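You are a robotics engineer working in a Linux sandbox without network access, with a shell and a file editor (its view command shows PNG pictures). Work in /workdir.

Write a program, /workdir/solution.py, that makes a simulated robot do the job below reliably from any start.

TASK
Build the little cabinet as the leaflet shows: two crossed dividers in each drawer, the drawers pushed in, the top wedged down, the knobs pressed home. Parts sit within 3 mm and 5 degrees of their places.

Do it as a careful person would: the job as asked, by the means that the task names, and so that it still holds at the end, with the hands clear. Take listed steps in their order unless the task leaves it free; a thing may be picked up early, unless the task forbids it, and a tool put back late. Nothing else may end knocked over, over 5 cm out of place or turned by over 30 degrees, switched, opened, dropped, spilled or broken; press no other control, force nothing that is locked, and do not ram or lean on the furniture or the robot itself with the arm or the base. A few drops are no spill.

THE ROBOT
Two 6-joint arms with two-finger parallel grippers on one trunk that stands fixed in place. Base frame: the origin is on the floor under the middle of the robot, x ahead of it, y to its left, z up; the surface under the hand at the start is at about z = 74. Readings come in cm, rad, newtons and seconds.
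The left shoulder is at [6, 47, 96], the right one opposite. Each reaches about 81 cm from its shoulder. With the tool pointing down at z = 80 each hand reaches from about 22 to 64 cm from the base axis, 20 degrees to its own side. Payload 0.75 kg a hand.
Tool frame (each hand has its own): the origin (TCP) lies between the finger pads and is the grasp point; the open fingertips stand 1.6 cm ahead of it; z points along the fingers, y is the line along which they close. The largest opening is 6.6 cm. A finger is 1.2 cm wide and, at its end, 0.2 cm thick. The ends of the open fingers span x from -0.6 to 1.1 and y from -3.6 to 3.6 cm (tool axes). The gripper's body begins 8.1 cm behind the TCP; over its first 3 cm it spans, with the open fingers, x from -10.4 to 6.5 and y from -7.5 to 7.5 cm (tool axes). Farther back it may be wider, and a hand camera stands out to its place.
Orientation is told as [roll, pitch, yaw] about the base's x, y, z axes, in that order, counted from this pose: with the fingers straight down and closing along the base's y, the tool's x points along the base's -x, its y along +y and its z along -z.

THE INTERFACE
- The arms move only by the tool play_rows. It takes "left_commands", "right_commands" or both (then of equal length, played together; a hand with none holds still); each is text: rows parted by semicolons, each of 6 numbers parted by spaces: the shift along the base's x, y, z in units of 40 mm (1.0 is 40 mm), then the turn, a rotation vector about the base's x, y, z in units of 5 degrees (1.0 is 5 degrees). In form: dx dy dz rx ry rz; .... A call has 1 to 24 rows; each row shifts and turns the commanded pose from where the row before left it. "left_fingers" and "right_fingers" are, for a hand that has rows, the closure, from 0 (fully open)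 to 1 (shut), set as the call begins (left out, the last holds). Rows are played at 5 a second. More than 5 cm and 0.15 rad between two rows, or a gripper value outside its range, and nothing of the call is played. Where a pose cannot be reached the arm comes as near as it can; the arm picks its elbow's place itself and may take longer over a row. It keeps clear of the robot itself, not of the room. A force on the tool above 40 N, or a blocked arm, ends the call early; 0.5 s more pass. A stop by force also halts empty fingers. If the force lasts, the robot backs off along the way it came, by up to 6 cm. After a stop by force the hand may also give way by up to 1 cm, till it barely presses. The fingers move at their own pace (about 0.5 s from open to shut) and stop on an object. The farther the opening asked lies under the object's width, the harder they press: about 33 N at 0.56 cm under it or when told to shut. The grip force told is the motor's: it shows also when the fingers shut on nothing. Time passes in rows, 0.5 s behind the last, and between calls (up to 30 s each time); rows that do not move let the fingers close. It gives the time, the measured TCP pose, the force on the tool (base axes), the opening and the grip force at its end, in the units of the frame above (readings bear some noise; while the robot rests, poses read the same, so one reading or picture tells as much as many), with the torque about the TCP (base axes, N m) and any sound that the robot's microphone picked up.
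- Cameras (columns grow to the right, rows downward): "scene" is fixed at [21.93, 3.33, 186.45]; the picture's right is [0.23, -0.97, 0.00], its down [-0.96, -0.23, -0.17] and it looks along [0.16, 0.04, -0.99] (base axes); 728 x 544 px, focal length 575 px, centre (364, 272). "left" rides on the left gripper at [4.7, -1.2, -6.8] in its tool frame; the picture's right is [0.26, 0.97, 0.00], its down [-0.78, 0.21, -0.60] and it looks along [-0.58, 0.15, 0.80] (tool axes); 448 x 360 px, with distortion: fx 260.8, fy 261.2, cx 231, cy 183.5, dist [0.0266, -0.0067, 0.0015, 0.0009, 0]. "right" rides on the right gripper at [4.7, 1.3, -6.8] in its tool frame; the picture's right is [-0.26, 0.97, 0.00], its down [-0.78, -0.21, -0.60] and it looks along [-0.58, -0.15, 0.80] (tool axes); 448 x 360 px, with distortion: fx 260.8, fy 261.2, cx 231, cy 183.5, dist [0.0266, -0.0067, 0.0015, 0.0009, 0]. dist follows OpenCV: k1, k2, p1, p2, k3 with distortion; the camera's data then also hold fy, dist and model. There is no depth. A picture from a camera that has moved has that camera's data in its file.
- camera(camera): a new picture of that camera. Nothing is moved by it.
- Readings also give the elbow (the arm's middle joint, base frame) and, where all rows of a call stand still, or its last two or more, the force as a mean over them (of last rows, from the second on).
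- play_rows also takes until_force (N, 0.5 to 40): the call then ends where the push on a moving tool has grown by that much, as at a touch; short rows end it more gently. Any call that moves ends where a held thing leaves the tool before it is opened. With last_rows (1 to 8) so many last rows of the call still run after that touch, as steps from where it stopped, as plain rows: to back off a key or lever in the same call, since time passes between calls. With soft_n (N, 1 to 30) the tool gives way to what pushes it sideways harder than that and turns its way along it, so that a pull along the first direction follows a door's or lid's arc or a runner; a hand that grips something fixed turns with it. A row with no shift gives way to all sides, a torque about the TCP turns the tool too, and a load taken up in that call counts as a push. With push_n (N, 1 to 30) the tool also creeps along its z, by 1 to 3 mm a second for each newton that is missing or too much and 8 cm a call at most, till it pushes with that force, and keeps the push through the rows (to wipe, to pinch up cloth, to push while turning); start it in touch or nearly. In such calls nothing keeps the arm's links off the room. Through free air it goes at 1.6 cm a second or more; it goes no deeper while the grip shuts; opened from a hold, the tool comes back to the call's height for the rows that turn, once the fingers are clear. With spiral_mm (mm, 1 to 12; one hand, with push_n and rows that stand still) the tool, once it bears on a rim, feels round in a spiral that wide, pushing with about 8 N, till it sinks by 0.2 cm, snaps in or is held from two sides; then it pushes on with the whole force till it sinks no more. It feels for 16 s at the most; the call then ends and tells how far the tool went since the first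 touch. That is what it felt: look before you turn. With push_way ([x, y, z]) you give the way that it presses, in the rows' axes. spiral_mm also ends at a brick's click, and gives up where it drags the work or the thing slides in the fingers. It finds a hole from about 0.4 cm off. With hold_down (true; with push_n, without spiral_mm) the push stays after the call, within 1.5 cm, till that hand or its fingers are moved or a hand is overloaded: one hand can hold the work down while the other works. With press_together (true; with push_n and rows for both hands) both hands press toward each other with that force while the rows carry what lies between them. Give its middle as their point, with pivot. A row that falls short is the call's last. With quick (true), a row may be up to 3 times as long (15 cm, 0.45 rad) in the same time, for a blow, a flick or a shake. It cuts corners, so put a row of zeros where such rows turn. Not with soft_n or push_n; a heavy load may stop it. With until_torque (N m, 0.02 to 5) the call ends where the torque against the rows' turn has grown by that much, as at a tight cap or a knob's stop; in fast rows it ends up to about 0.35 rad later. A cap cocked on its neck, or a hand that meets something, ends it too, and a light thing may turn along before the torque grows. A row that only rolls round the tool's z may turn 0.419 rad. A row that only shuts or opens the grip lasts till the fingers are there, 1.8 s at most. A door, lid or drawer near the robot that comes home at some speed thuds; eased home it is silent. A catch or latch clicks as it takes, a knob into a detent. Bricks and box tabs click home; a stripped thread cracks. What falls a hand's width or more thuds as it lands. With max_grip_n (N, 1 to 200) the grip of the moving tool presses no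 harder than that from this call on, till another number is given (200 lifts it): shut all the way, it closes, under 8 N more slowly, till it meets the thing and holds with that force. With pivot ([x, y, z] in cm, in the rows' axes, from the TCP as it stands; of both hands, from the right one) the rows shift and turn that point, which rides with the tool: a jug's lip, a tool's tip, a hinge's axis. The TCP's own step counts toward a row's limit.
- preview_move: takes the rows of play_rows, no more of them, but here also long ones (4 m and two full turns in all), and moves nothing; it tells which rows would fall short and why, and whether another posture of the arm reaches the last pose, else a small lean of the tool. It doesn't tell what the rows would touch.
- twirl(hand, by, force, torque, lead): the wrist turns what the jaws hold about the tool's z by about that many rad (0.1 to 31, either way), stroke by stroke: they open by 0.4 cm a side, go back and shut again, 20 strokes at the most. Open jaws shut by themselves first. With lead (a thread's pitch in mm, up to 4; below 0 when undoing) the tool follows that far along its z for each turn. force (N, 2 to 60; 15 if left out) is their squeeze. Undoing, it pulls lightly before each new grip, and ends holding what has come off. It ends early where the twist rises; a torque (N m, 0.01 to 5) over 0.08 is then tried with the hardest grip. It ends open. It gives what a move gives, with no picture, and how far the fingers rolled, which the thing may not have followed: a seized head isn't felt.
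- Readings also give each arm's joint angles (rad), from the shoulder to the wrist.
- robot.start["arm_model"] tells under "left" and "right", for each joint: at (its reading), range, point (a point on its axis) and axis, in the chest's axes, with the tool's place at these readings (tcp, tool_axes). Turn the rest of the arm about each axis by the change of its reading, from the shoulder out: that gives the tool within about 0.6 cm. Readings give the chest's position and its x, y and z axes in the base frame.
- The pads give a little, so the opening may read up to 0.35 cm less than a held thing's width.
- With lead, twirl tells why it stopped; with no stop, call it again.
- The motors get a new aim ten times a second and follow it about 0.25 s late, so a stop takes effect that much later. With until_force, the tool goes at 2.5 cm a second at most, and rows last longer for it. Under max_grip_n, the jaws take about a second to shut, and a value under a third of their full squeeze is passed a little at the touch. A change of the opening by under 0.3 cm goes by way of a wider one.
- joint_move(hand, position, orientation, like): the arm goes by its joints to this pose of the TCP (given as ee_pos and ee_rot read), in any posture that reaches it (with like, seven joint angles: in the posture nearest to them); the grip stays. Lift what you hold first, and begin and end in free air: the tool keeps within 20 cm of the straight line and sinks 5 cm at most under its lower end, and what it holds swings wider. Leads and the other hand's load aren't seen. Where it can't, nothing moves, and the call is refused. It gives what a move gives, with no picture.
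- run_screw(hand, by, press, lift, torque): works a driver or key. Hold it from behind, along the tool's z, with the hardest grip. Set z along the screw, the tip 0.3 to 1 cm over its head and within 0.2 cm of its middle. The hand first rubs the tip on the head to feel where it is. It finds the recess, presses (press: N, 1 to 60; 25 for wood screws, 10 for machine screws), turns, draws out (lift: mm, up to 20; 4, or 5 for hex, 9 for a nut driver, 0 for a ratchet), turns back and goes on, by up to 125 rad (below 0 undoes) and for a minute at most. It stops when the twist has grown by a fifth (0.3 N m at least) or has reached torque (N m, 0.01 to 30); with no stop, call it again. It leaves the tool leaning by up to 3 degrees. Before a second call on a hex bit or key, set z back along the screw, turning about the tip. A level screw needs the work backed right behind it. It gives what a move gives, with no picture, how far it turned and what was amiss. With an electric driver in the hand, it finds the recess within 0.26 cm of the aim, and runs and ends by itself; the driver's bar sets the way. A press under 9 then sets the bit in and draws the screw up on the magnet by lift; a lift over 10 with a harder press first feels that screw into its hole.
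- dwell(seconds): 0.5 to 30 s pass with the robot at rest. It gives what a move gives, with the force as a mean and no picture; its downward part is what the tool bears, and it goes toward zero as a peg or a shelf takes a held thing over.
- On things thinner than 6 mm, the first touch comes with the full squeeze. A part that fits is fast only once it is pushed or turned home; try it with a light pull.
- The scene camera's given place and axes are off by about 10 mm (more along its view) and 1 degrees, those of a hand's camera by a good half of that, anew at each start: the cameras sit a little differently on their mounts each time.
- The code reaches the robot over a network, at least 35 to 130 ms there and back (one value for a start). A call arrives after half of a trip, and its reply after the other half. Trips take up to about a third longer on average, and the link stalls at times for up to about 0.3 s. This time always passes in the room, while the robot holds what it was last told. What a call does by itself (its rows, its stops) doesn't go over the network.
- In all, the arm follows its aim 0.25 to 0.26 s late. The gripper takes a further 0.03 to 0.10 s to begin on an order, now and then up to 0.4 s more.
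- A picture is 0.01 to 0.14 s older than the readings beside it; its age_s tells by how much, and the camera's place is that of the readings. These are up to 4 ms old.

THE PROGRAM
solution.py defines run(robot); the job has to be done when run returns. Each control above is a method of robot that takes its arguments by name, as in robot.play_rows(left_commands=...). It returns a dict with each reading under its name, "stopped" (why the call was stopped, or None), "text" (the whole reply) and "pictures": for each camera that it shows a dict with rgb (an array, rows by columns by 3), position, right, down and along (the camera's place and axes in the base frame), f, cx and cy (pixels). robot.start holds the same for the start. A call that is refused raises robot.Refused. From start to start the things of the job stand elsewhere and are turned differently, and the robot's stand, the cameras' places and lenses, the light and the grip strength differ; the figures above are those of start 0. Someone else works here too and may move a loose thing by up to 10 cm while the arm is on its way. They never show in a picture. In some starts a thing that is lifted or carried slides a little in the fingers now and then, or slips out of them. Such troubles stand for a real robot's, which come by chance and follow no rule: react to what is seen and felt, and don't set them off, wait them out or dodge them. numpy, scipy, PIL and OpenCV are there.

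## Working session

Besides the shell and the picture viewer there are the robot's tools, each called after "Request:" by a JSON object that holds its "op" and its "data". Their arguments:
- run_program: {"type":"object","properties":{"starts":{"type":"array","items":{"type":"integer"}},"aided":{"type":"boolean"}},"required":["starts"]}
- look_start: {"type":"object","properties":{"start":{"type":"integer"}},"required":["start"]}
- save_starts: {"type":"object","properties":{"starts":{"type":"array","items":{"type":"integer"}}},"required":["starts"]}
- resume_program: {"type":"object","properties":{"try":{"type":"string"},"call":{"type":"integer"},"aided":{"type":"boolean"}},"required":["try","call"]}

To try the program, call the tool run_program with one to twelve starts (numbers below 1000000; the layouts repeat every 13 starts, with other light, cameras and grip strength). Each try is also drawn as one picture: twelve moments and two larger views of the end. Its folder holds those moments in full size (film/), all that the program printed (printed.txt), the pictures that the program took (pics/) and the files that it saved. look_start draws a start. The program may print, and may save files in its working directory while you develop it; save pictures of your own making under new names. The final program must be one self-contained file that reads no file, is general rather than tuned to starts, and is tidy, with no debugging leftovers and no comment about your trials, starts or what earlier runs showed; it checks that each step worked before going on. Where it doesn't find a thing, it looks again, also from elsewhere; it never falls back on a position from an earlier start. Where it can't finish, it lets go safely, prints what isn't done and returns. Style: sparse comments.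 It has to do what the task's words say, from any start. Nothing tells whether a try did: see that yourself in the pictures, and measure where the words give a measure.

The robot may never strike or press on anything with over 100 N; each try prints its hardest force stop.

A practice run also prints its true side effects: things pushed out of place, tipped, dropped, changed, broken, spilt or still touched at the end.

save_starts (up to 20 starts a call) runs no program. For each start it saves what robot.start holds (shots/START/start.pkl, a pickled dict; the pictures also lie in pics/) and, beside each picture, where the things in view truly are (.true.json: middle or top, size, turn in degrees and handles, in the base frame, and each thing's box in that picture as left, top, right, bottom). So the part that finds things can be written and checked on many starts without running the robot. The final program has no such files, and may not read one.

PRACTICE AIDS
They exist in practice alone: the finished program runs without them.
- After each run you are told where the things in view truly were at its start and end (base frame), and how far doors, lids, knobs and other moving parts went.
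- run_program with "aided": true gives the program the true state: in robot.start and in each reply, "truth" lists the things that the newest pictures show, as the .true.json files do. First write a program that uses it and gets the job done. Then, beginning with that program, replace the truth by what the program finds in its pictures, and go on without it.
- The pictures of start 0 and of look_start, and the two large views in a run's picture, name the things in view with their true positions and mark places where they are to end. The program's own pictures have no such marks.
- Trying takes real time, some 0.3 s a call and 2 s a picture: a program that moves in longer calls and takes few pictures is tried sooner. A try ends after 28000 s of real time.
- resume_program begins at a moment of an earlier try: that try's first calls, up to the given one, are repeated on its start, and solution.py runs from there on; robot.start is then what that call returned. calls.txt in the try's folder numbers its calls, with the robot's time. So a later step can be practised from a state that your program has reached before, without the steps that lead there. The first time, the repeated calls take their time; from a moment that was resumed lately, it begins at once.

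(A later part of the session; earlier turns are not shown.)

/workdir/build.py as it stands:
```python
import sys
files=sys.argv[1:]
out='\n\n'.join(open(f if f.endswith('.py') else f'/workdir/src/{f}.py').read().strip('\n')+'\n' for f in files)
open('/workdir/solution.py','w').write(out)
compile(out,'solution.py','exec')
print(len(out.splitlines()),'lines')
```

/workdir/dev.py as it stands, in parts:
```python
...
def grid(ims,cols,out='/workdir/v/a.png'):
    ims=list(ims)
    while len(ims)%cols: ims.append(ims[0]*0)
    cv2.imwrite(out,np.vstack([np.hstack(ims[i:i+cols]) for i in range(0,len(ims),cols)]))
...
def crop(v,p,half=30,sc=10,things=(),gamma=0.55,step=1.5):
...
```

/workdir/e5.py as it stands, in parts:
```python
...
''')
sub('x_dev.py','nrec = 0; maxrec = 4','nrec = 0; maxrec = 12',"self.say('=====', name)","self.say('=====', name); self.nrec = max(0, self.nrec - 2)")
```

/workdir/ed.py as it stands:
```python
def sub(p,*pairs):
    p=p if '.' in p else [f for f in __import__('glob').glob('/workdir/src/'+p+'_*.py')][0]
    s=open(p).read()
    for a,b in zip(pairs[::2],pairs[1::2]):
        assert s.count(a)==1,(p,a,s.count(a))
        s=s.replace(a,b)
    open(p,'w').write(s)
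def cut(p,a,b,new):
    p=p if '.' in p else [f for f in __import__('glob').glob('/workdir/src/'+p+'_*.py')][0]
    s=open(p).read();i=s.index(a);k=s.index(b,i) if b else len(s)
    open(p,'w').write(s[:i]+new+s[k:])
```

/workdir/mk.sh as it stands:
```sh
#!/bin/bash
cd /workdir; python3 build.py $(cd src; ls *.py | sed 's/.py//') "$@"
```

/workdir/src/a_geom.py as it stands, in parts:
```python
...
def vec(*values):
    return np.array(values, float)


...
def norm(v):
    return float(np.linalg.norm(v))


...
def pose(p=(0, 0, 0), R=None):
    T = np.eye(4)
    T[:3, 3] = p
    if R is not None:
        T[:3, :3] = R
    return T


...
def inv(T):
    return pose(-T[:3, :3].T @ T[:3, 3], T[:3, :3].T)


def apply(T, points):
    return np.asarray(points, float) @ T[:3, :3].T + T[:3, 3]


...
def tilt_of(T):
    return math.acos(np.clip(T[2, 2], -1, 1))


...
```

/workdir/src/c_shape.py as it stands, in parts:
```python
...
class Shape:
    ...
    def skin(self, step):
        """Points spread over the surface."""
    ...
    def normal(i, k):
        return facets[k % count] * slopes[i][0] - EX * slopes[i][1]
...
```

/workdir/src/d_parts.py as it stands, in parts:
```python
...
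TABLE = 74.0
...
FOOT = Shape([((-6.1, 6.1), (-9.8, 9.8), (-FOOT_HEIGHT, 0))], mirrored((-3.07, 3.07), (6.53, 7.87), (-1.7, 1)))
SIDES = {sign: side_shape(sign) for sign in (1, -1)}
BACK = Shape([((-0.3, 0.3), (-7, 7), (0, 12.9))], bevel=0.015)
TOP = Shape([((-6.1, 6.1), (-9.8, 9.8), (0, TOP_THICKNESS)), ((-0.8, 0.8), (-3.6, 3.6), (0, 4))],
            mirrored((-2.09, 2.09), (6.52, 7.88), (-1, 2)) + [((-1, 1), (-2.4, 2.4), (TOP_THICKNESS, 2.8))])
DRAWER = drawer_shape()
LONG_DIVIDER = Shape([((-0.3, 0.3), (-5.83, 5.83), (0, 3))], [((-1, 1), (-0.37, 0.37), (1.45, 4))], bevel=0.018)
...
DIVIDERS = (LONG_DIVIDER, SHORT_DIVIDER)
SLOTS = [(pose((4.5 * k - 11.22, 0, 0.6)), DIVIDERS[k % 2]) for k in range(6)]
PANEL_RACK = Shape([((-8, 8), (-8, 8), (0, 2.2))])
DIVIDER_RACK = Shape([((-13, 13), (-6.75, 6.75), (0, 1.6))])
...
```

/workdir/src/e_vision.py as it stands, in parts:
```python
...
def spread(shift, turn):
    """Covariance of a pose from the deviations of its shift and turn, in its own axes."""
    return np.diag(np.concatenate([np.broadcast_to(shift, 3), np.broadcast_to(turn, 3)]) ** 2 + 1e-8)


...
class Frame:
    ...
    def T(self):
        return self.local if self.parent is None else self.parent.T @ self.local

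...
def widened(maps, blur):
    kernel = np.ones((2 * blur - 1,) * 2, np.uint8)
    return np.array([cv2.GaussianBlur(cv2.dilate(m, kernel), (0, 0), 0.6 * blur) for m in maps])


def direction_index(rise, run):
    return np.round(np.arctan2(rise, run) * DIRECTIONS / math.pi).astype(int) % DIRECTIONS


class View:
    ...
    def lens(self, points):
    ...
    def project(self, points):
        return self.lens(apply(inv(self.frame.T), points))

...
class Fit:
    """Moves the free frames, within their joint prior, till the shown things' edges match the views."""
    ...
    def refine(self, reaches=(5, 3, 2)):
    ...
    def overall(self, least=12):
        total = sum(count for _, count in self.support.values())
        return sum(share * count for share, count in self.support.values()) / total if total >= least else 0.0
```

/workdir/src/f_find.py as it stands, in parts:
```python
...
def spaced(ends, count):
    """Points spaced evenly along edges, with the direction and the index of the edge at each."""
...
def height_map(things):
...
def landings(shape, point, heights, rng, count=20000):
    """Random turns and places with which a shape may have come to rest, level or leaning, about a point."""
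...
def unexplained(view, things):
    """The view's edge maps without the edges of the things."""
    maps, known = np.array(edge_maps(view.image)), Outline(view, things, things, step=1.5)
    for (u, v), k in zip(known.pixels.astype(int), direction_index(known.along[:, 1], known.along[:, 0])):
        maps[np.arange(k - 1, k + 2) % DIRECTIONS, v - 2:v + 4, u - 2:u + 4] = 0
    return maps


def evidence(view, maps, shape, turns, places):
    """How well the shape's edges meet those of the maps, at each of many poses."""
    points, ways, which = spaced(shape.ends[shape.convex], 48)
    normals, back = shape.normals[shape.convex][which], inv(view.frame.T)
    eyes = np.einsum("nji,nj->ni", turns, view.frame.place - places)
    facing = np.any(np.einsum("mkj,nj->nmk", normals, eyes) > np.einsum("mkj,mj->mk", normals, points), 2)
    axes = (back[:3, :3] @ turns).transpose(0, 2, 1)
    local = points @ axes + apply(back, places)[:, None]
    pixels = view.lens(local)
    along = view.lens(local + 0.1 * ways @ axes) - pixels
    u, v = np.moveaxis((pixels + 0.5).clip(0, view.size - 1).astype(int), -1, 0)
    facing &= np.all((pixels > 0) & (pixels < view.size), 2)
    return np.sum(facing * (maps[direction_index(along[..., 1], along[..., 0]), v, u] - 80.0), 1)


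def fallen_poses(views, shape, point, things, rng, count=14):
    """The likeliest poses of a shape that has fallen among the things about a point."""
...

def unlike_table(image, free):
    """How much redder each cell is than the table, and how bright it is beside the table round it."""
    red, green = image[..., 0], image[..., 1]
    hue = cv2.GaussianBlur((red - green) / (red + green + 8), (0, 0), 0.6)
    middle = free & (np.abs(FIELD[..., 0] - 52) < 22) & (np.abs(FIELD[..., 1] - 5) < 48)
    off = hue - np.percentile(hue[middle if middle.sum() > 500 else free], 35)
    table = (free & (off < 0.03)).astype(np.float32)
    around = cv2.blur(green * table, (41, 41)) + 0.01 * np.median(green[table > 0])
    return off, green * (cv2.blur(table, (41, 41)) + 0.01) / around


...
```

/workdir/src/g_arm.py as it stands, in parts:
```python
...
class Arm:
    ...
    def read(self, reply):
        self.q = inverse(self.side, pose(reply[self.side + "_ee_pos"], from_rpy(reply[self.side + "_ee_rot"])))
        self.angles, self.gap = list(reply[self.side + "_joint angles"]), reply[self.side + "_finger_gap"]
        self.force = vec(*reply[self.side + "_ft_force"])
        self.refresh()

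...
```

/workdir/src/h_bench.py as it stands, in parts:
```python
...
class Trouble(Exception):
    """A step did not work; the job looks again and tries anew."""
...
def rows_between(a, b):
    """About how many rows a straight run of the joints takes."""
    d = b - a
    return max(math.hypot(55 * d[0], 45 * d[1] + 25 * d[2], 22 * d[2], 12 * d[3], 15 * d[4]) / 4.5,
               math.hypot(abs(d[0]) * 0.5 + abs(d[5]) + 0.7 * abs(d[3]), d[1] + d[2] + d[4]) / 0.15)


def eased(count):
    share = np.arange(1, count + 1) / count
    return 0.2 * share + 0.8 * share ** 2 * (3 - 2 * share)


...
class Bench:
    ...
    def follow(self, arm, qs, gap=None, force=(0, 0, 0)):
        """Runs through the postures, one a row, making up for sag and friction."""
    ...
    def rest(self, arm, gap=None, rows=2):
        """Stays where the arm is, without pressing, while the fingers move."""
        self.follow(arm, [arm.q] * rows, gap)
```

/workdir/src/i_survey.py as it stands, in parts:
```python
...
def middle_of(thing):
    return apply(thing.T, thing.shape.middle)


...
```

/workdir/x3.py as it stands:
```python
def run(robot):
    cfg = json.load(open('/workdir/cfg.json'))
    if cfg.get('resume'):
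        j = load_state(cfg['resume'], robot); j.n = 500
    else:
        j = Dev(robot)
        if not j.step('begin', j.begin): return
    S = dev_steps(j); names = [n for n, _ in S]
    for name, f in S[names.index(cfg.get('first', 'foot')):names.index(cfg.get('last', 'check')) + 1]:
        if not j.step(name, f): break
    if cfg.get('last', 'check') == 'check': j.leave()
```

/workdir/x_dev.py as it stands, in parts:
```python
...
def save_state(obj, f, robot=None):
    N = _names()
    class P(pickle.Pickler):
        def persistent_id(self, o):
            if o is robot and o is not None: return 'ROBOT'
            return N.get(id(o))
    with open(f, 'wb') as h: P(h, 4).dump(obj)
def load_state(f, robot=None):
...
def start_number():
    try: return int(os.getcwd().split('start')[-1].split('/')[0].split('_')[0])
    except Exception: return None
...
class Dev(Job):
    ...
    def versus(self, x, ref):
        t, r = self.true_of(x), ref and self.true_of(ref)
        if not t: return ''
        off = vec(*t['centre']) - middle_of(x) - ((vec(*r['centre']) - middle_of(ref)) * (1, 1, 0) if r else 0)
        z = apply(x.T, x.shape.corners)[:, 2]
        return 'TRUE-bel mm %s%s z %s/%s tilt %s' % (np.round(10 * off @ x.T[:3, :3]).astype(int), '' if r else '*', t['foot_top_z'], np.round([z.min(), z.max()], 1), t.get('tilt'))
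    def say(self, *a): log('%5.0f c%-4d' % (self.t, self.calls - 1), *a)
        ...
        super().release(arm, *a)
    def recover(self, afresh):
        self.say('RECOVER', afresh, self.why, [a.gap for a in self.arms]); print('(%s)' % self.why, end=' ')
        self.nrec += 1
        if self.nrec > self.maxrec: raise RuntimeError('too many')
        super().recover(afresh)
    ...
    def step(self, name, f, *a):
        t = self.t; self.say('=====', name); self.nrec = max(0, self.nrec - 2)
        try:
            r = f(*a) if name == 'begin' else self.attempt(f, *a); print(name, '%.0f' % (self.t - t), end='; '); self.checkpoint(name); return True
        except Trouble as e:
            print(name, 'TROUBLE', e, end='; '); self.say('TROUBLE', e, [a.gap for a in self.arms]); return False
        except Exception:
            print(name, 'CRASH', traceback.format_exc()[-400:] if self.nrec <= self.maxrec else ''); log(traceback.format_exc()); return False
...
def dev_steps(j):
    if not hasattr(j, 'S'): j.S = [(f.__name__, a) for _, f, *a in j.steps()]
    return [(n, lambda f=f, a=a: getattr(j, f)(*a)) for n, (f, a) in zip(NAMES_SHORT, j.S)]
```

```bash
cd /workdir; grep -n 'c29[0-9] \|c3[0-4][0-9] ' runs/036_start0/log.txt | cut -c1-220 | head -50; cat src/e_vision.py | sed -n 1,110p
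```

```text
159:  490 c290   look 83S 0.1s 
160:  490 c290  GRASP long divider left cost 0.76 lean 0 short 0.0 tip [0.  1.5 1.4] z [ 0.  0. -1.] x [ 0. -1.  0.]
161:  496 c292   look 84L 0.1s foot 0.40(0.0) left_sid 0.42(0.0)
162:  499 c294    closed gap 0.45 grip 32.7 off mm [ 0.38  0.   -0.59]
163:  500 c296   look 85L 0.1s long_div 0.77(0.7)
164:  500 c296     in hand mm [ 0.04  0.18 -0.11] deg [ 0.58 -0.34  0.28] gap 0.45 long divider 
166:  504 c297  RECOVER False a move failed: stopped in row 11 (left hand): the held thing left the tool; the commanded pose is now the measured one [0.0, 6.6]
167:  516 c303   look 86S 0.5s divider_ 0.90(0.4) long_div 0.94(0.4) short_di 0.96(0.4) long_div 0.76(25.4) short_di 0.96(0.4)
168:  516 c303  GRASP long divider left cost 0.83 lean 0 short 0.0 tip [0.  1.5 1.4] z [ 0.  0. -1.] x [ 0. -1.  0.]
169:  522 c305   look 87L 0.2s long_div 0.55(1.2) short_di 0.59(0.6)
170:  525 c307    closed gap 0.49 grip 32.4 off mm [ 0.56  0.   -0.  ]
171:  526 c309   look 88L 0.3s long_div 0.17(0.0)
172:  526 c309     in hand mm [ 0.47 -0.05  0.18] deg [-0.13  0.21  0.11] gap 0.49 long divider 
173:  536 c312   look 89L 0.2s short_di 0.01(0.0)
174:  536 c312     in hand mm [0.46 0.21 0.48] deg [ 0.52 -0.05  0.15] gap 0.49 long divider 
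175:  538 c314   look 90L 0.1s long_div 0.84(0.6) short_di 0.00(0.0)
176:  545 c317   look 91R 0.1s long_div 0.79(1.5)
177:  548 c322   look 92LR 0.6s divider_ 0.48(0.0) short_di 0.29(0.0)
178:  548 c322     lag 2.38/3.0 beside [0.5 0.1 0. ] deg [ 0.4 -0.1  0. ] F [ 0.9 -0.6  0.3] 
179:  550 c325   look 93LR 0.6s divider_ 0.47(0.0) short_di 0.44(0.0)
180:  550 c325     lag 1.56/3.0 beside [-0.3 -0.3  0. ] deg [ 0.3  0.4 -0. ] F [0.6 0.3 1.8] 
181:  552 c326     lag -0.12/3.0 beside [-0.4  0.7  0. ] deg [ 0.2  0.  -0.1] F [ 0.4 -0.2  1.7] 
182:  556 c330   look 94L 0.1s 
183:  556 c330  ===== div1s
184:  556 c331   look 95S 0.1s 
185:  556 c331  GRASP short divider left cost 0.74 lean 0 short 0.0 tip [ 0.  -1.8  1.4] z [ 0.  0. -1.] x [-0.  1.  0.]
186:  564 c334   look 96L 0.1s drawer 0.49(0.0)
187:  567 c336    closed gap 0.48 grip 33.3 off mm [-0.11 -0.   -0.26]
188:  569 c338   look 97L 0.1s long_div 0.15(0.0)
189:  569 c338     in hand mm [0.07 0.04 0.12] deg [ 0.56 -0.27  0.07] gap 0.48 short divider 
190:  575 c340   look 98L 0.1s long_div 0.78(1.3)
191:  575 c340     in hand mm [ 0.06 -0.04  0.82] deg [-0.15 -2.05 -0.  ] gap 0.48 short divider 
192:  577 c342   look 99L 0.1s 
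193:  578 c344   look 100R 0.1s 
DIRECTIONS = 12


def spread(shift, turn):
    """Covariance of a pose from the deviations of its shift and turn, in its own axes."""
    return np.diag(np.concatenate([np.broadcast_to(shift, 3), np.broadcast_to(turn, 3)]) ** 2 + 1e-8)


def spread_about(T, shift, turn):
    """The same, with the deviations told at the pose T within the frame."""
    carry = np.kron(np.eye(2), T[:3, :3])
    carry[:3, 3:] = skew(T[:3, 3]) @ T[:3, :3]
    return carry @ spread(shift, turn) @ carry.T


class Frame:
    """A pose that rides on its parent, with the shape that stands there, if any."""

    def __init__(self, local, parent=None, shape=None, name=""):
        self.local, self.parent, self.shape, self.name, self.seat = local, parent, shape, name, None

    @property
    def T(self):
        return self.local if self.parent is None else self.parent.T @ self.local

    @property
    def place(self):
        return self.T[:3, 3]

    def put(self, T, parent=None):
        self.local, self.parent = T if parent is None else inv(parent.T) @ T, parent

    @property
    def root(self):
        return self if self.parent is None else self.parent.root

    def rides_on(self, other):
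        return self is other or (self.parent is not None and self.parent.rides_on(other))

    def nudge(self, twist):
        self.local = self.local @ pose(twist[:3], rot(twist[3:]))

    def twist_to(self, local):
        step = inv(self.local) @ local
        return np.concatenate([step[:3, 3], rotvec(step[:3, :3])])


def given_pose(picture):
    u, _, v = np.linalg.svd(np.array([picture["right"], picture["down"], picture["along"]], float).T)
    return pose(picture["position"], u @ v)


def edge_maps(image):
    """For each direction, how much of an edge runs that way through each pixel."""
    gx, gy = (cv2.Sobel(image, cv2.CV_32F, *order) / 8 for order in ((1, 0), (0, 1)))
    xx, xy, yy = (cv2.GaussianBlur(cv2.transform(a * b, np.ones((1, 3))), (0, 0), 0.8)
                  for a, b in ((gx, gx), (gx, gy), (gy, gy)))
    maps = []
    for k in range(DIRECTIONS):
        c, s = math.cos(k * math.pi / DIRECTIONS), math.sin(k * math.pi / DIRECTIONS)
        across = np.maximum(xx * (s * s) - xy * (2 * s * c) + yy * (c * c), 0)
        edge = np.maximum(np.sqrt(across) - 1.5 * np.sqrt(np.maximum(xx + yy - across, 0)), 0) ** 2
        maps.append((255 * edge / (edge + 36)).astype(np.uint8))
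    return maps


def widened(maps, blur):
    kernel = np.ones((2 * blur - 1,) * 2, np.uint8)
    return np.array([cv2.GaussianBlur(cv2.dilate(m, kernel), (0, 0), 0.6 * blur) for m in maps])


def direction_index(rise, run):
    return np.round(np.arctan2(rise, run) * DIRECTIONS / math.pi).astype(int) % DIRECTIONS


class View:
    """A picture, the frame of its camera, and the robot's own parts that stand in the way."""

    def __init__(self, picture, frame, blockers=()):
        self.frame, self.blockers = frame, list(blockers)
        self.rgb = np.asarray(picture["rgb"])
        self.focal = vec(picture["f"], picture.get("fy") or picture["f"])
        self.centre = vec(picture["cx"], picture["cy"])
        self.dist = np.zeros(5) if picture.get("dist") is None else np.array(picture["dist"], float)
        self.size = vec(*self.rgb.shape[1::-1])
        self.image = cv2.GaussianBlur(self.rgb.astype(np.float32), (0, 0), 0.7)
        self.image *= 110 / max(50.0, float(np.percentile(self.image, 65)))
        self._maps = {}

    def lens(self, points):
        depth = np.maximum(points[..., 2], 0.1)
        x, y = points[..., 0] / depth, points[..., 1] / depth
        k1, k2, p1, p2, k3 = self.dist
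        r2 = np.minimum(x * x + y * y, 2.0)
        gain = 1 + r2 * (k1 + r2 * (k2 + r2 * k3))
        return np.stack([x * gain + 2 * p1 * x * y + p2 * (r2 + 2 * x * x),
                         y * gain + p1 * (r2 + 2 * y * y) + 2 * p2 * x * y], -1) * self.focal + self.centre

    def project(self, points):
        return self.lens(apply(inv(self.frame.T), points))

    def rays(self, pixels):
        K = np.array([[self.focal[0], 0, self.centre[0]], [0, self.focal[1], self.centre[1]], [0, 0, 1]])
        plain = cv2.undistortPoints(np.asarray(pixels, float).reshape(-1, 1, 2), K, self.dist).reshape(-1, 2)
        return np.column_stack([plain, np.ones(len(plain))]) @ self.frame.T[:3, :3].T

    def on_level(self, pixels, z):
        eye, rays = self.frame.place, self.rays(pixels)
        return eye + rays * ((z - eye[2]) / np.minimum(rays[:, 2], -1e-3))[:, None]
```

```bash
cd /workdir; cat > t43.py <<'E'
exec(open('/workdir/dev.py').read())
j=load_state('runs/036_start0/k086.pkl')
v=j.views[0]
D=[t for t in j.things if t.shape is LONG_DIVIDER]
for t in D: print(t.name,t.parent and t.parent.name,t.T[:3,3],tilt_of(t.T))
th=[t for t in D if t.parent is None or t.parent.shape is DIVIDER_RACK][0]
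for t in D:
    if t.parent is None: th=t
known=[o for o in j.things if o is not th]
point=vec(*middle_of(th)[:2],TABLE+1.5)
for views in ([v],):
    t0=time.time();P=fallen_poses(views,th.shape,point,known,j.rng);print('t',time.time()-t0)
    res=[]
    for th.local in P:
        th.parent=None
        fit=Fit(views,[th],j.things,[th],spread(0.2,0.06),4).refine((4,3,2))
        res.append((fit.score,fit.overall(),th.local));print('%.1f %.2f'%(fit.score,fit.overall()),middle_of(th),th.T[2,:3],th.T[:3,1])
    th.local=max(res,key=lambda r:r[0])[2];print(time.time()-t0)
    a=crop(v,middle_of(th),50,6)[::-1,::-1];b=crop(v,middle_of(th),50,6,[th])[::-1,::-1]
    grid([a,b],2)
E
python3 t43.py
```

```text
long divider divider rack [29.73 44.65 74.63] 0.002055783535336066
long divider None [38.97 43.21 74.  ] 1.4901161193847656e-08
long divider drawer [31.94 27.3  74.44] 0.008992739171591251
t 5.3644843101501465
18.6 0.94 [42.25 42.62 80.79] [-0.2   0.98  0.05] [-0.2  -0.04  0.98]
20.9 0.93 [46.32 42.56 81.38] [ 0.23  0.78 -0.58] [-0.18 -0.6   0.78]
17.0 0.93 [46.44 42.25 80.9 ] [ 0.22  0.84 -0.49] [-0.19 -0.5   0.84]
18.8 0.92 [42.26 42.97 80.65] [-0.22 -0.81 -0.55] [ 0.16  0.57 -0.81]
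23.4 0.94 [46.12 42.47 82.27] [ 0.22  0.71 -0.67] [-0.16 -0.69  0.71]
13.4 0.90 [42.12 43.06 81.2 ] [-0.19  0.95  0.24] [-0.19 -0.24  0.95]
16.6 0.87 [42.06 42.64 81.69] [-0.19  0.97  0.14] [-0.2  -0.14  0.97]
14.3 0.87 [42.21 42.75 80.9 ] [ 0.2  -0.97  0.11] [ 0.2   0.11 -0.97]
16.2 0.96 [42.22 43.14 80.89] [-0.2   0.97  0.12] [-0.2  -0.12  0.97]
22.2 0.91 [46.83 44.34 79.18] [-0.22 -0.61 -0.76] [ 0.13  0.78 -0.61]
14.1 0.92 [46.32 42.68 81.35] [ 0.22  0.89 -0.4 ] [-0.2  -0.41  0.89]
10.2 0.89 [42.32 43.25 80.19] [ 0.19 -0.86  0.47] [ 0.17  0.48 -0.86]
17.3 0.91 [42.44 43.38 79.79] [ 0.21 -0.8   0.56] [ 0.16  0.58 -0.8 ]
16.7 0.95 [42.33 42.53 80.39] [ 0.21 -0.85  0.48] [ 0.17  0.49 -0.85]
5.48661470413208
```

View /workdir/v/a.png

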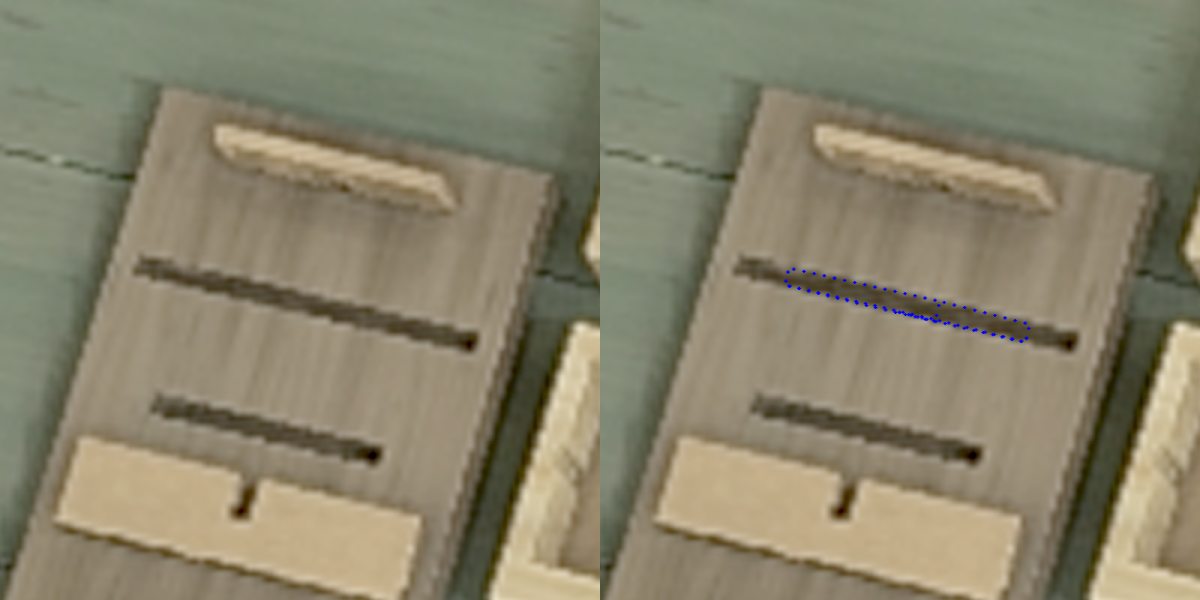

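```bash
cd /workdir; cat src/c_shape.py | sed -n 1,141p; sed -n 110,295p src/e_vision.py; cat ed.py
```

```text
def box_corners(xs, ys, zs):
    return np.array(list(itertools.product(xs, ys, zs)), float)


class Shape:
    """A rigid part: the edges that a camera can see, and the convex pieces that it fills."""

    def __init__(self, solids=(), cuts=(), lines=(), pieces=(), bevel=0.0):
        self.edges, self.pieces, self.bevel = list(lines), [np.array(p, float) for p in pieces], bevel
        if len(solids):
            self._carve(np.array(solids, float).reshape(-1, 3, 2), np.array(cuts, float).reshape(-1, 3, 2))
        self.ends = np.array([e[:2] for e in self.edges], float).reshape(-1, 2, 3)
        self.normals = np.array([e[2:4] for e in self.edges], float).reshape(-1, 2, 3)
        self.convex = np.array([e[4] for e in self.edges], bool)
        self.ends -= bevel * (self.normals.sum(1) * self.convex[:, None])[:, None]
        self.smooth = np.array([len(e) > 5 for e in self.edges], bool)
        faces = [np.unique(np.round(ConvexHull(p).equations, 5), axis=0) for p in self.pieces]
        most = max(len(f) for f in faces)
        self.faces = np.array([np.resize(f, (most, 4)) for f in faces])
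        self.corners = np.concatenate(self.pieces)
        self.low, self.high = self.corners.min(0), self.corners.max(0)
        self.middle, self.radius = (self.low + self.high) / 2, norm(self.high - self.low) / 2
        self._skins = {}

    def _carve(self, solids, cuts):
        solids, cuts = np.sort(solids, 2), np.sort(cuts, 2)
        planes = [np.unique(np.round(np.concatenate([solids, cuts])[:, a], 6)) for a in range(3)]
        mid = np.stack(np.meshgrid(*[(p[1:] + p[:-1]) / 2 for p in planes], indexing="ij"), -1)
        full = np.zeros(mid.shape[:3], bool)
        for boxes, state in ((solids, True), (cuts, False)):
            for box in boxes:
                full[np.all((mid > box[:, 0]) & (mid < box[:, 1]), -1)] = state
        for a, b, c in ((0, 1, 2), (1, 2, 0), (2, 0, 1)):
            grid = np.pad(full.transpose(a, b, c), ((0, 0), (1, 1), (1, 1)))
            for j, k in itertools.product(range(len(planes[b])), range(len(planes[c]))):
                around = [tuple(cells.ravel()) for cells in grid[:, j:j + 2, k:k + 2]]
                first = 0
                for cells, run in itertools.groupby(around):
                    last = first + len(list(run))
                    if sum(cells) in (1, 3):
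                        convex = sum(cells) == 1
                        odd = cells.index(convex)
                        ends = np.zeros((2, 3))
                        ends[:, a], ends[:, b], ends[:, c] = planes[a][[first, last]], planes[b][j], planes[c][k]
                        out = 1 if convex else -1
                        self.edges.append((*ends, np.eye(3)[b] * out * (1 - 2 * (odd // 2)),
                                           np.eye(3)[c] * out * (1 - 2 * (odd % 2)), convex))
                    first = last
        left = full.copy()
        while left.any():
            low = np.argwhere(left)[0]
            high = low + 1
            for a in range(3):
                while high[a] < full.shape[a]:
                    high[a] += 1
                    if not full[tuple(map(slice, low, high))].all():
                        high[a] -= 1
                        break
            left[tuple(map(slice, low, high))] = False
            self.pieces.append(box_corners(*[(planes[a][low[a]], planes[a][high[a]]) for a in range(3)]))

    def samples(self, eye, step):
        """Points and directions along the edges that face the eye, about `step` rad apart as seen from it."""
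        facing = np.einsum("eij,ej->ei", self.normals, eye - self.ends[:, 0]) > 0
        shown = np.where(self.convex, facing.any(1), facing.all(1)) & ~(self.smooth & facing.all(1))
        a, b = self.ends[shown, 0], self.ends[shown, 1]
        ra, rb = np.linalg.norm(a - eye, axis=1), np.linalg.norm(b - eye, axis=1)
        angle = np.arccos(np.clip(np.sum((a - eye) * (b - eye), 1) / (ra * rb), -1, 1))
        total = np.floor(np.cumsum(angle / step) + 0.5).astype(int)
        count = np.diff(total, prepend=0)
        which = np.repeat(np.arange(len(a)), count)
        share = (np.arange(len(which)) - (total - count)[which] + 0.5) / count[which]
        share = share * ra[which] / (share * ra[which] + (1 - share) * rb[which])
        way = (b - a)[which]
        return a[which] + way * share[:, None], way / np.linalg.norm(way, axis=1, keepdims=True)

    def hides(self, eye, points, margin=-0.006):
        """Which points lie behind or within the shape, grown by the margin."""
        ray = points - eye
        length = np.linalg.norm(ray, axis=1)
        ahead = np.clip(ray @ (self.middle - eye) / length, 0, length)
        near = np.linalg.norm(eye + ray * (ahead / length)[:, None] - self.middle, axis=1) < self.radius + 1
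        hidden = np.zeros(len(points), bool)
        if near.any():
            outside = (self.faces[..., :3] @ eye + self.faces[..., 3] + self.bevel - margin)[..., None]
            rate = self.faces[..., :3] @ ray[near].T
            cross = -outside / np.where(np.abs(rate) < 1e-9, 1e-9, rate)
            enter = np.where(rate <= -1e-9, cross, -np.inf).max(1)
            leave = np.where(rate > -1e-9, cross, np.inf).min(1)
            hidden[near] = np.any((enter < leave) & (leave > 0) & (enter < 1 - 0.04 / length[near]), 0)
        return hidden

    def distance(self, points):
        """A lower bound of each point's distance; negative within."""
        return (self.faces[..., :3] @ points.T + self.faces[..., 3:]).max(1).min(0)

    def skin(self, step):
        """Points spread over the surface."""
        if step not in self._skins:
            points = []
            for piece in self.pieces:
                for a, b, c in piece[ConvexHull(piece).simplices]:
                    n = max(1, math.ceil(1.5 * max(norm(a - b), norm(b - c), norm(a - c)) / step))
                    i, j = np.nonzero(np.add.outer(np.arange(n + 1), np.arange(n + 1)) <= n)
                    points.append((np.outer(i, a) + np.outer(j, b) + np.outer(n - i - j, c)) / n)
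            points = np.concatenate([self.corners] + points)
            points = points[self.distance(points) > -0.01]
            cells = np.unique(np.round(points / step), axis=0, return_index=True)[1]
            self._skins[step] = np.concatenate([self.corners[ConvexHull(self.corners).vertices], points[cells]])
        return self._skins[step]


def convex_shape(points):
    points = np.array(points, float)
    hull = ConvexHull(points)
    lines = [(*points[np.delete(corners, k)], hull.equations[face, :3], hull.equations[other, :3], True)
             for face, corners in enumerate(hull.simplices) for k, other in enumerate(hull.neighbors[face])
             if other > face and hull.equations[face, :3] @ hull.equations[other, :3] < 0.9999]
    return Shape(lines=lines, pieces=[points])


def turned_shape(profile, count=20):
    """A body turned about x, seen by its outline, from the (x, radius) corners of its profile as x rises."""
    turns = np.arange(count + 1) * 2 * math.pi / count
    rims, facets = ([vec(0, math.cos(t), math.sin(t)) for t in turns + lag] for lag in (0, math.pi / count))
    steps = np.diff(profile, axis=0)
    slopes = steps / np.linalg.norm(steps, axis=1, keepdims=True)

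    def at(i, k):
        return EX * profile[i][0] + rims[k] * profile[i][1]

    def normal(i, k):
        return facets[k % count] * slopes[i][0] - EX * slopes[i][1]
    lines, pieces = [], []
    for i in range(1, len(profile) - 1):
        if slopes[i - 1][0] * slopes[i][1] < slopes[i - 1][1] * slopes[i][0]:
            lines += [(at(i, k), at(i, k + 1), normal(i - 1, k), normal(i, k), True, True) for k in range(count)]
    for i in np.nonzero(steps[:, 0] > 0)[0]:
        lines += [(at(i, k), at(i + 1, k), normal(i, k - 1), normal(i, k), True, True) for k in range(count)]
        pieces.append([at(j, k) for j in (i, i + 1) for k in range(count)])
    return Shape(lines=lines, pieces=pieces)

    def sees(self, points, things, margin=0.12):
        T = self.frame.T
        local = apply(inv(T), points)
        pixels = self.lens(local)
        seen = (local[:, 2] > 3.3) & np.all((pixels > 3) & (pixels < self.size - 4), 1)
        for group, grow in ((self.blockers, margin), (things, -0.006)):
            for thing in group:
                if seen.any():
                    back = inv(thing.T)
                    seen[seen] = ~thing.shape.hides(apply(back, T[:3, 3]), apply(back, points[seen]), grow)
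        return seen

    def maps(self, blur):
        if blur not in self._maps:
            if 0 not in self._maps:
                self._maps[0] = edge_maps(self.image)
            self._maps[blur] = widened(self._maps[0], blur)
        return self._maps[blur]

    def crossings(self, pixels, along, reach, keep=3):
        """Offsets and strengths of the strongest picture edges across each sample."""
        across = along[:, ::-1] * (-1, 1)
        steps = np.arange(-reach - 1, reach + 1.01, 0.5)
        profile = 0
        for k in (-1.5, 0, 1.5):
            grid = (pixels[:, None] + across[:, None] * steps[:, None] + along[:, None] * k).astype(np.float32)
            profile = profile + cv2.remap(self.image, grid[..., 0], grid[..., 1], cv2.INTER_LINEAR,
                                          borderMode=cv2.BORDER_REPLICATE) / 3
        slope = np.linalg.norm(profile[:, 2:] - profile[:, :-2], axis=2)
        before, here, after = slope[:, :-2], slope[:, 1:-1], slope[:, 2:]
        peaks = np.where((here >= after) & (here > before), here, 0)
        offsets = steps[2:-2] + 0.25 * (before - after) / np.minimum(before - 2 * here + after, -1e-6)
        best = np.argsort(-peaks, 1)[:, :keep]
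        strength = np.take_along_axis(peaks, best, 1)
        return np.where(strength > 0, np.take_along_axis(offsets, best, 1), 99), strength


class Outline:
    """Samples of the things' edges in one view, and how they move with the free frames."""

    def __init__(self, view, shown, things, free=(), step=5.0):
        self.view, self.shown = view, list(shown)
        T = view.frame.T
        points, ways, owner = [np.zeros((0, 3))], [np.zeros((0, 3))], [np.zeros(0, int)]
        for k, thing in enumerate(self.shown):
            M = thing.T
            p, w = thing.shape.samples(apply(inv(M), T[:3, 3]), step / view.focal[0])
            points.append(apply(M, p)), ways.append(w @ M[:3, :3].T), owner.append(np.full(len(p), k))
        points, ways, owner = np.concatenate(points), np.concatenate(ways), np.concatenate(owner)
        seen = view.sees(points, things)
        points, ways, self.owner = points[seen], ways[seen], owner[seen]
        self.points, self.pixels = points, view.project(points)
        slopes = np.stack([view.project(points + 0.001 * axis) - self.pixels for axis in np.eye(3)], -1) / 0.001
        along = np.einsum("nij,nj->ni", slopes, ways)
        self.along = along / np.maximum(np.linalg.norm(along, axis=1, keepdims=True), 1e-9)
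        self.motion = np.zeros((len(points), 2, 6 * len(free)))
        for k, frame in enumerate(free):
            sense = np.array([t.rides_on(frame) for t in self.shown], float)[self.owner] - view.frame.rides_on(frame)
            M = frame.T
            turning = np.cross(M[:3, :3].T, (points - M[:3, 3])[:, None]).transpose(0, 2, 1)
            self.motion[:, :, 6 * k:6 * k + 6] = sense[:, None, None] * np.concatenate(
                [slopes @ M[:3, :3], slopes @ turning], 2)
        self.across = np.einsum("ni,nij->nj", self.along[:, ::-1] * (-1, 1), self.motion)

    def merit(self, twists, blur):
        """Summed edge evidence for each of many twists."""
        maps = self.view.maps(blur)
        way = direction_index(self.along[:, 1], self.along[:, 0])
        u = (twists @ self.motion[:, 0].T + self.pixels[:, 0] + 0.5).astype(int).clip(0, maps.shape[2] - 1)
        v = (twists @ self.motion[:, 1].T + self.pixels[:, 1] + 0.5).astype(int).clip(0, maps.shape[1] - 1)
        return maps[way, v, u].sum(1) / 255


class Fit:
    """Moves the free frames, within their joint prior, till the shown things' edges match the views."""

    def __init__(self, views, shown, things, free, prior, step=5.0):
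        self.views, self.shown, self.things, self.step = views, list(shown), list(things), step
        self.free, self.prior = list(free), prior
        self.origin = self.state()
        self.weight = np.linalg.inv(self.prior)
        self.covariance, self.support, self.score = self.prior, {}, 0.0

    def outlines(self, step):
        found = [Outline(view, self.shown, self.things, self.free, step) for view in self.views]
        return [o for o in found if len(o.pixels)]

    def pull(self):
        return np.concatenate([frame.twist_to(local) for frame, local in zip(self.free, self.origin)])

    def state(self):
        return [frame.local for frame in self.free]

    def restore(self, state=None):
        for frame, local in zip(self.free, state or self.origin):
            frame.local = local

    def step_by(self, twist):
        for k, frame in enumerate(self.free):
            frame.nudge(twist[6 * k:6 * k + 6])

    def refine(self, reaches=(5, 3, 2)):
        for reach in reaches:
            outlines = self.outlines(self.step)
            if not outlines:
                self.support, self.score = {}, 0.0
                return self
            found = [o.view.crossings(o.pixels, o.along, reach) for o in outlines]
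            offsets, strength = (np.concatenate(part) for part in zip(*found))
            trust = np.clip((strength - 1.5) / 9, 0, 1) * (0.3 + 0.7 * strength / (strength[:, :1] + 1e-6))
            J = np.concatenate([o.across for o in outlines])
            pull, twist, rows = self.pull(), np.zeros(J.shape[1]), np.arange(len(J))
            for scale in np.geomspace(0.7 * reach, max(0.5, 0.2 * reach), 6):
                weights = trust / (1 + ((offsets - (J @ twist)[:, None]) / scale) ** 2) ** 2
                pick = weights.argmax(1)
                w = 0.5 * weights[rows, pick]
                H = J.T @ (J * w[:, None]) + self.weight
                twist = np.linalg.solve(H, J.T @ (w * offsets[rows, pick]) + self.weight @ pull)
            self.step_by(twist)
        self.covariance = np.linalg.inv(H)
        hit = (np.clip((strength - 1.5) / 5, 0, 1) * np.exp(-0.5 * ((offsets - (J @ twist)[:, None]) / 0.7) ** 2)).max(1)
        owner = np.concatenate([o.owner for o in outlines])
        self.support = {t: (float(hit[owner == k].mean()), int(np.sum(owner == k)))
                        for k, t in enumerate(self.shown) if np.any(owner == k)}
        pull = self.pull()
        self.score = float(np.sum(hit - 0.25) - 0.5 * pull @ self.weight @ pull)
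        return self

    def doubt(self):
        """By how many pixels the edges of the least certain thing may be off."""
        worst = 0.0
        for o in self.outlines(2 * self.step):
            variance = np.sum((o.across @ self.prior) * o.across, 1)
            worst = max(worst, np.max(np.bincount(o.owner, variance) / np.maximum(np.bincount(o.owner), 1)))
        return math.sqrt(worst)

    def guesses(self, count, tries):
        """Twists, drawn from the prior and bred, under which many edges match."""
        outlines = self.outlines(1.7 * self.step)
        if not outlines:
            return []
        J = np.concatenate([o.across for o in outlines])
        root = np.linalg.cholesky(self.prior)
        seen = J @ root
        doubt = math.sqrt(np.mean(np.sum(seen ** 2, 1)))
        gains, axes = np.linalg.eigh(seen.T @ seen / len(J))
        gains = np.sqrt(np.maximum(gains, 1e-12))
        rng = np.random.default_rng(0)
        flock = rng.normal(size=(tries, len(root))) * (gains > 0.3) * 1.3
        for blur in [b for b in (6, 4) if b < doubt] + [2, 1]:
            for _ in range(2):
                merit = sum(o.merit(flock @ (root @ axes).T, blur) for o in outlines) - 0.3 * np.sum(flock ** 2, 1)
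                leaders, order = [], np.argsort(-merit)
                while len(order) and len(leaders) < 24:
                    leaders.append(flock[order[0]])
                    order = order[np.linalg.norm((flock[order] - leaders[-1]) * gains, axis=1) > blur + 0.5]
                noise = np.minimum(0.5 * blur / gains, 0.5) * (gains > 0.3)
                flock = np.concatenate([leaders, np.repeat(leaders, 40, 0) + rng.normal(
                    size=(40 * len(leaders), len(root))) * noise])
        return [root @ axes @ leader for leader in leaders[:count]]

    def search(self, count=3, tries=2500):
        start, results = self.state(), []
        for twist in [np.zeros(len(self.prior))] + self.guesses(count, tries):
            self.restore(start)
            self.step_by(twist)
            self.refine((4, 2))
            results.append((self.score, self.state()))
        self.restore(max(results, key=lambda result: result[0])[1])
        return self.refine((3, 2))

    def matches(self):
        """For each thing that shows well enough, the share of its edges that were found; for one on the table, together
        with all that it bears."""
        found = {}
        for thing in self.things:
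            members = [entry for other, entry in self.support.items() if other is thing or other.root is thing]
            total = sum(count for _, count in members)
            if total >= (25 if thing.parent is None and thing.shape.radius > 5 else 8):
                found[thing] = sum(share * count for share, count in members) / total
        return found

    def overall(self, least=12):
        total = sum(count for _, count in self.support.values())
        return sum(share * count for share, count in self.support.values()) / total if total >= least else 0.0
def sub(p,*pairs):
    p=p if '.' in p else [f for f in __import__('glob').glob('/workdir/src/'+p+'_*.py')][0]
    s=open(p).read()
    for a,b in zip(pairs[::2],pairs[1::2]):
        assert s.count(a)==1,(p,a,s.count(a))
        s=s.replace(a,b)
    open(p,'w').write(s)
def cut(p,a,b,new):
    p=p if '.' in p else [f for f in __import__('glob').glob('/workdir/src/'+p+'_*.py')][0]
    s=open(p).read();i=s.index(a);k=s.index(b,i) if b else len(s)
    open(p,'w').write(s[:i]+new+s[k:])
```

```bash
cd /workdir; cat > e.py <<'E'
from ed import *
cut('f','def evidence(','def unlike_table','''def silhouette(view, things):
    mask = np.zeros(view.image.shape[:2], np.uint8)
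    for thing in things:
        for piece in thing.shape.pieces:
            cv2.fillConvexPoly(mask, cv2.convexHull(view.project(apply(thing.T, piece)).clip(-2000, 2000).astype(np.int32)), 1)
    return mask > 0


def woodiness(view, things):
    """From -1 to 1, how like the upper face of a large part each pixel is; 0 where a known one or the robot stands."""
    red, known = view.image[..., 0], silhouette(view, [thing for thing in things if thing.shape in LIGHT_PARTS])
    return np.clip(10 * red / np.percentile(red[known], 75) - 8, -1, 1) * ~(known | silhouette(view, view.blockers))


def projected(view, points, turns, places):
    """The pixels of a shape's points at each of many poses, rounded, and which of them are in the picture."""
    back = inv(view.frame.T)
    pixels = view.lens(points @ (back[:3, :3] @ turns).transpose(0, 2, 1) + apply(back, places)[:, None])
    u, v = np.moveaxis((pixels + 0.5).clip(0, view.size - 1).astype(int), -1, 0)
    return pixels, u, v, np.all((pixels > 0) & (pixels < view.size), 2)


def edge_evidence(view, maps, shape, turns, places):
    """About how many cm of the shape's edges meet those of the maps, less those that do not, at each of many poses."""
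    ends = shape.ends[shape.convex]
    points, ways, which = spaced(ends, 48)
    normals, eyes = shape.normals[shape.convex][which], np.einsum("nji,nj->ni", turns, view.frame.place - places)
    facing = np.any(np.einsum("mkj,nj->nmk", normals, eyes) > np.einsum("mkj,mj->mk", normals, points), 2)
    pixels, u, v, shown = projected(view, points, turns, places)
    step = np.linalg.norm(ends[:, 1] - ends[:, 0], axis=1).sum() / len(points)
    along = (projected(view, points + 0.1 * ways, turns, places)[0] - pixels) * 10 * step
    lengths = np.linalg.norm(along, axis=2) * np.linalg.norm(eyes, axis=1, keepdims=True) / view.focal[0]
    return np.sum(facing * shown * lengths * (maps[direction_index(along[..., 1], along[..., 0]), v, u] / 175 - 0.45), 1)


def face_evidence(view, wood, shape, turns, places):
    """About how many square cm of wood the shape explains, at each of many poses."""
    eyes, size = np.einsum("nji,nj->ni", turns, view.frame.place - places), shape.high - shape.low
    _, u, v, _ = projected(view, shape.middle + 0.8 * (shape.skin(0.4 * shape.radius) - shape.middle), turns, places)
    return wood[v, u].mean(1) * (np.abs(eyes) @ (size.prod() / size)) / np.linalg.norm(eyes, axis=1)


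def fallen_poses(views, shape, point, things, rng, count=8):
    """The likeliest poses of a shape that has fallen among the things about a point; the first view is the scene's."""
    heights, edges, wood = height_map(things), [unexplained(view, things) for view in views], woodiness(views[0], things)
    flocks = (landings(shape, point, heights, rng) for _ in range(12))
    for blur, keep in ((0.5, 400), (0.4, 200), (0.3, 100), (0.2, 50), (0.15, count)):
        maps = [widened(own, max(1, round(blur * view.focal[0] / norm(point - view.frame.place))))
                for view, own in zip(views, edges)]
        merits, turns, places = map(np.concatenate, zip(*[
            (sum(edge_evidence(view, own, shape, *flock) for view, own in zip(views, maps))
             + 2 / shape.radius * face_evidence(views[0], wood, shape, *flock), *flock) for flock in flocks]))
        order, leaders = np.argsort(-merits)[:5000], []
        corners = shape.corners[[0, 3, 5, -1]] @ turns[order].transpose(0, 2, 1) + places[order, None]
        while len(order) and len(leaders) < keep:
            leaders.append(order[0])
            apart = np.abs(corners - corners[0]).max((1, 2)) > 0.8
            order, corners = order[apart], corners[apart]
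        noise = rng.normal(0, 0.6 * blur, (2, 40 * len(leaders), 3)) * (np.arange(40 * len(leaders)) % 40 > 0)[:, None]
        parents = np.repeat(leaders, 40)
        children = Rotation.from_rotvec(noise[0] / (0.5 * shape.radius)).as_matrix() @ turns[parents]
        flocks = [(children, places[parents] + noise[1] + (turns[parents] - children) @ shape.middle)]
    return [pose(places[k], turns[k]) for k in leaders]


''')
sub('d','SLOTS = [','LIGHT_PARTS = (FOOT, *SIDES.values(), BACK, TOP, DRAWER, *DIVIDERS)\nSLOTS = [')
sub('x_dev.py',"    def recover(self, afresh):","""    drops = (); dropping = False
    def run_along(self, arm, path, gap=None):
        if not (self.dropping and arm.held and arm.held.name.split()[-1] in self.drops): return super().run_along(arm, path, gap)
        self.dropping = False; rng = np.random.default_rng(self.calls + 7 * (start_number() or 0))
        qs = [a + (b - a) * share for a, b in zip(path, path[1:]) for share in eased(2 + int(1.3 * rows_between(a, b)))]
        k = int(rng.uniform(0, self.late) * len(qs)); self.say('FORCED DROP', arm.held.name, k, len(qs))
        if k: self.follow(arm, qs[:k])
        self.follow(arm, (qs[k:] + qs[-1:] * 3)[:3], arm.gap + 1.0); self.rest(arm, 0, 2)
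        raise Trouble('forced drop')
    late = 0.6
    def find_fallen(self, thing, point):
        t = time.process_time(); self.dbg = (thing, point); save_state(self, f'f{self.n + 1:03d}.pkl', self.robot)
        super().find_fallen(thing, point)
        self.say('FOUND FALLEN', thing.name, middle_of(thing), 'up', thing.T[2, :3], 'from', point, '%.0fs' % (time.process_time() - t), self.versus(thing, None))
    def make_handy(self, thing, placings):
        t = time.process_time(); self.say('HANDY', thing.name, middle_of(thing), thing.T[2, :3]); r = super().make_handy(thing, placings); self.say('HANDY done', r); return r
    def shove(self, thing):
        self.say('SHOVE', thing.name, middle_of(thing)); super().shove(thing)
    def recover(self, afresh):""",
"t = self.t; self.say('=====', name); self.nrec = max(0, self.nrec - 2)","t = self.t; self.say('=====', name); self.nrec = max(0, self.nrec - 2); self.dropping = True")
sub('x3.py',"    S = dev_steps(j)","    j.drops = cfg.get('drops', ())\n    S = dev_steps(j)","        if not j.step(name, f): break","        if not j.step(name, f) and not cfg.get('go_on'): break")
E
python3 e.py; ./mk.sh x_dev.py x3.py; python3 t43.py
```

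```text
2946 lines
long divider divider rack [29.73 44.65 74.63] 0.002055783535336066
long divider None [38.97 43.21 74.  ] 1.4901161193847656e-08
long divider drawer [31.94 27.3  74.44] 0.008992739171591251
t 5.3499860763549805
7.0 0.00 [40.06 44.85 75.15] [-0.99  0.02 -0.11] [-0.03  1.    0.02]
34.7 0.87 [39.91 44.45 76.32] [-1.   -0.05 -0.06] [ 0.    1.   -0.05]
0.0 0.00 [40.17 45.07 74.53] [-0.99  0.05  0.1 ] [-0.    1.    0.05]
0.0 0.00 [40.2  45.07 74.14] [-1.   -0.02 -0.02] [-0.02  1.   -0.02]
0.0 0.00 [40.25 45.39 73.96] [ 1.   -0.01 -0.04] [-0.   -1.   -0.01]
0.0 0.00 [40.22 44.9  74.79] [-1.   -0.07  0.03] [ 0.01  1.   -0.07]
32.0 0.82 [39.72 44.08 77.35] [-0.99 -0.07 -0.14] [ 0.    1.   -0.07]
35.4 0.88 [39.96 44.67 75.96] [ 1.    0.02 -0.09] [ 0.   -1.    0.02]
5.384791135787964
```

```bash
cd /workdir; echo '{"first":"div0l","last":"div1l","drops":["divider"],"go_on":true}' > cfg.json
```

```text
(no output)
```

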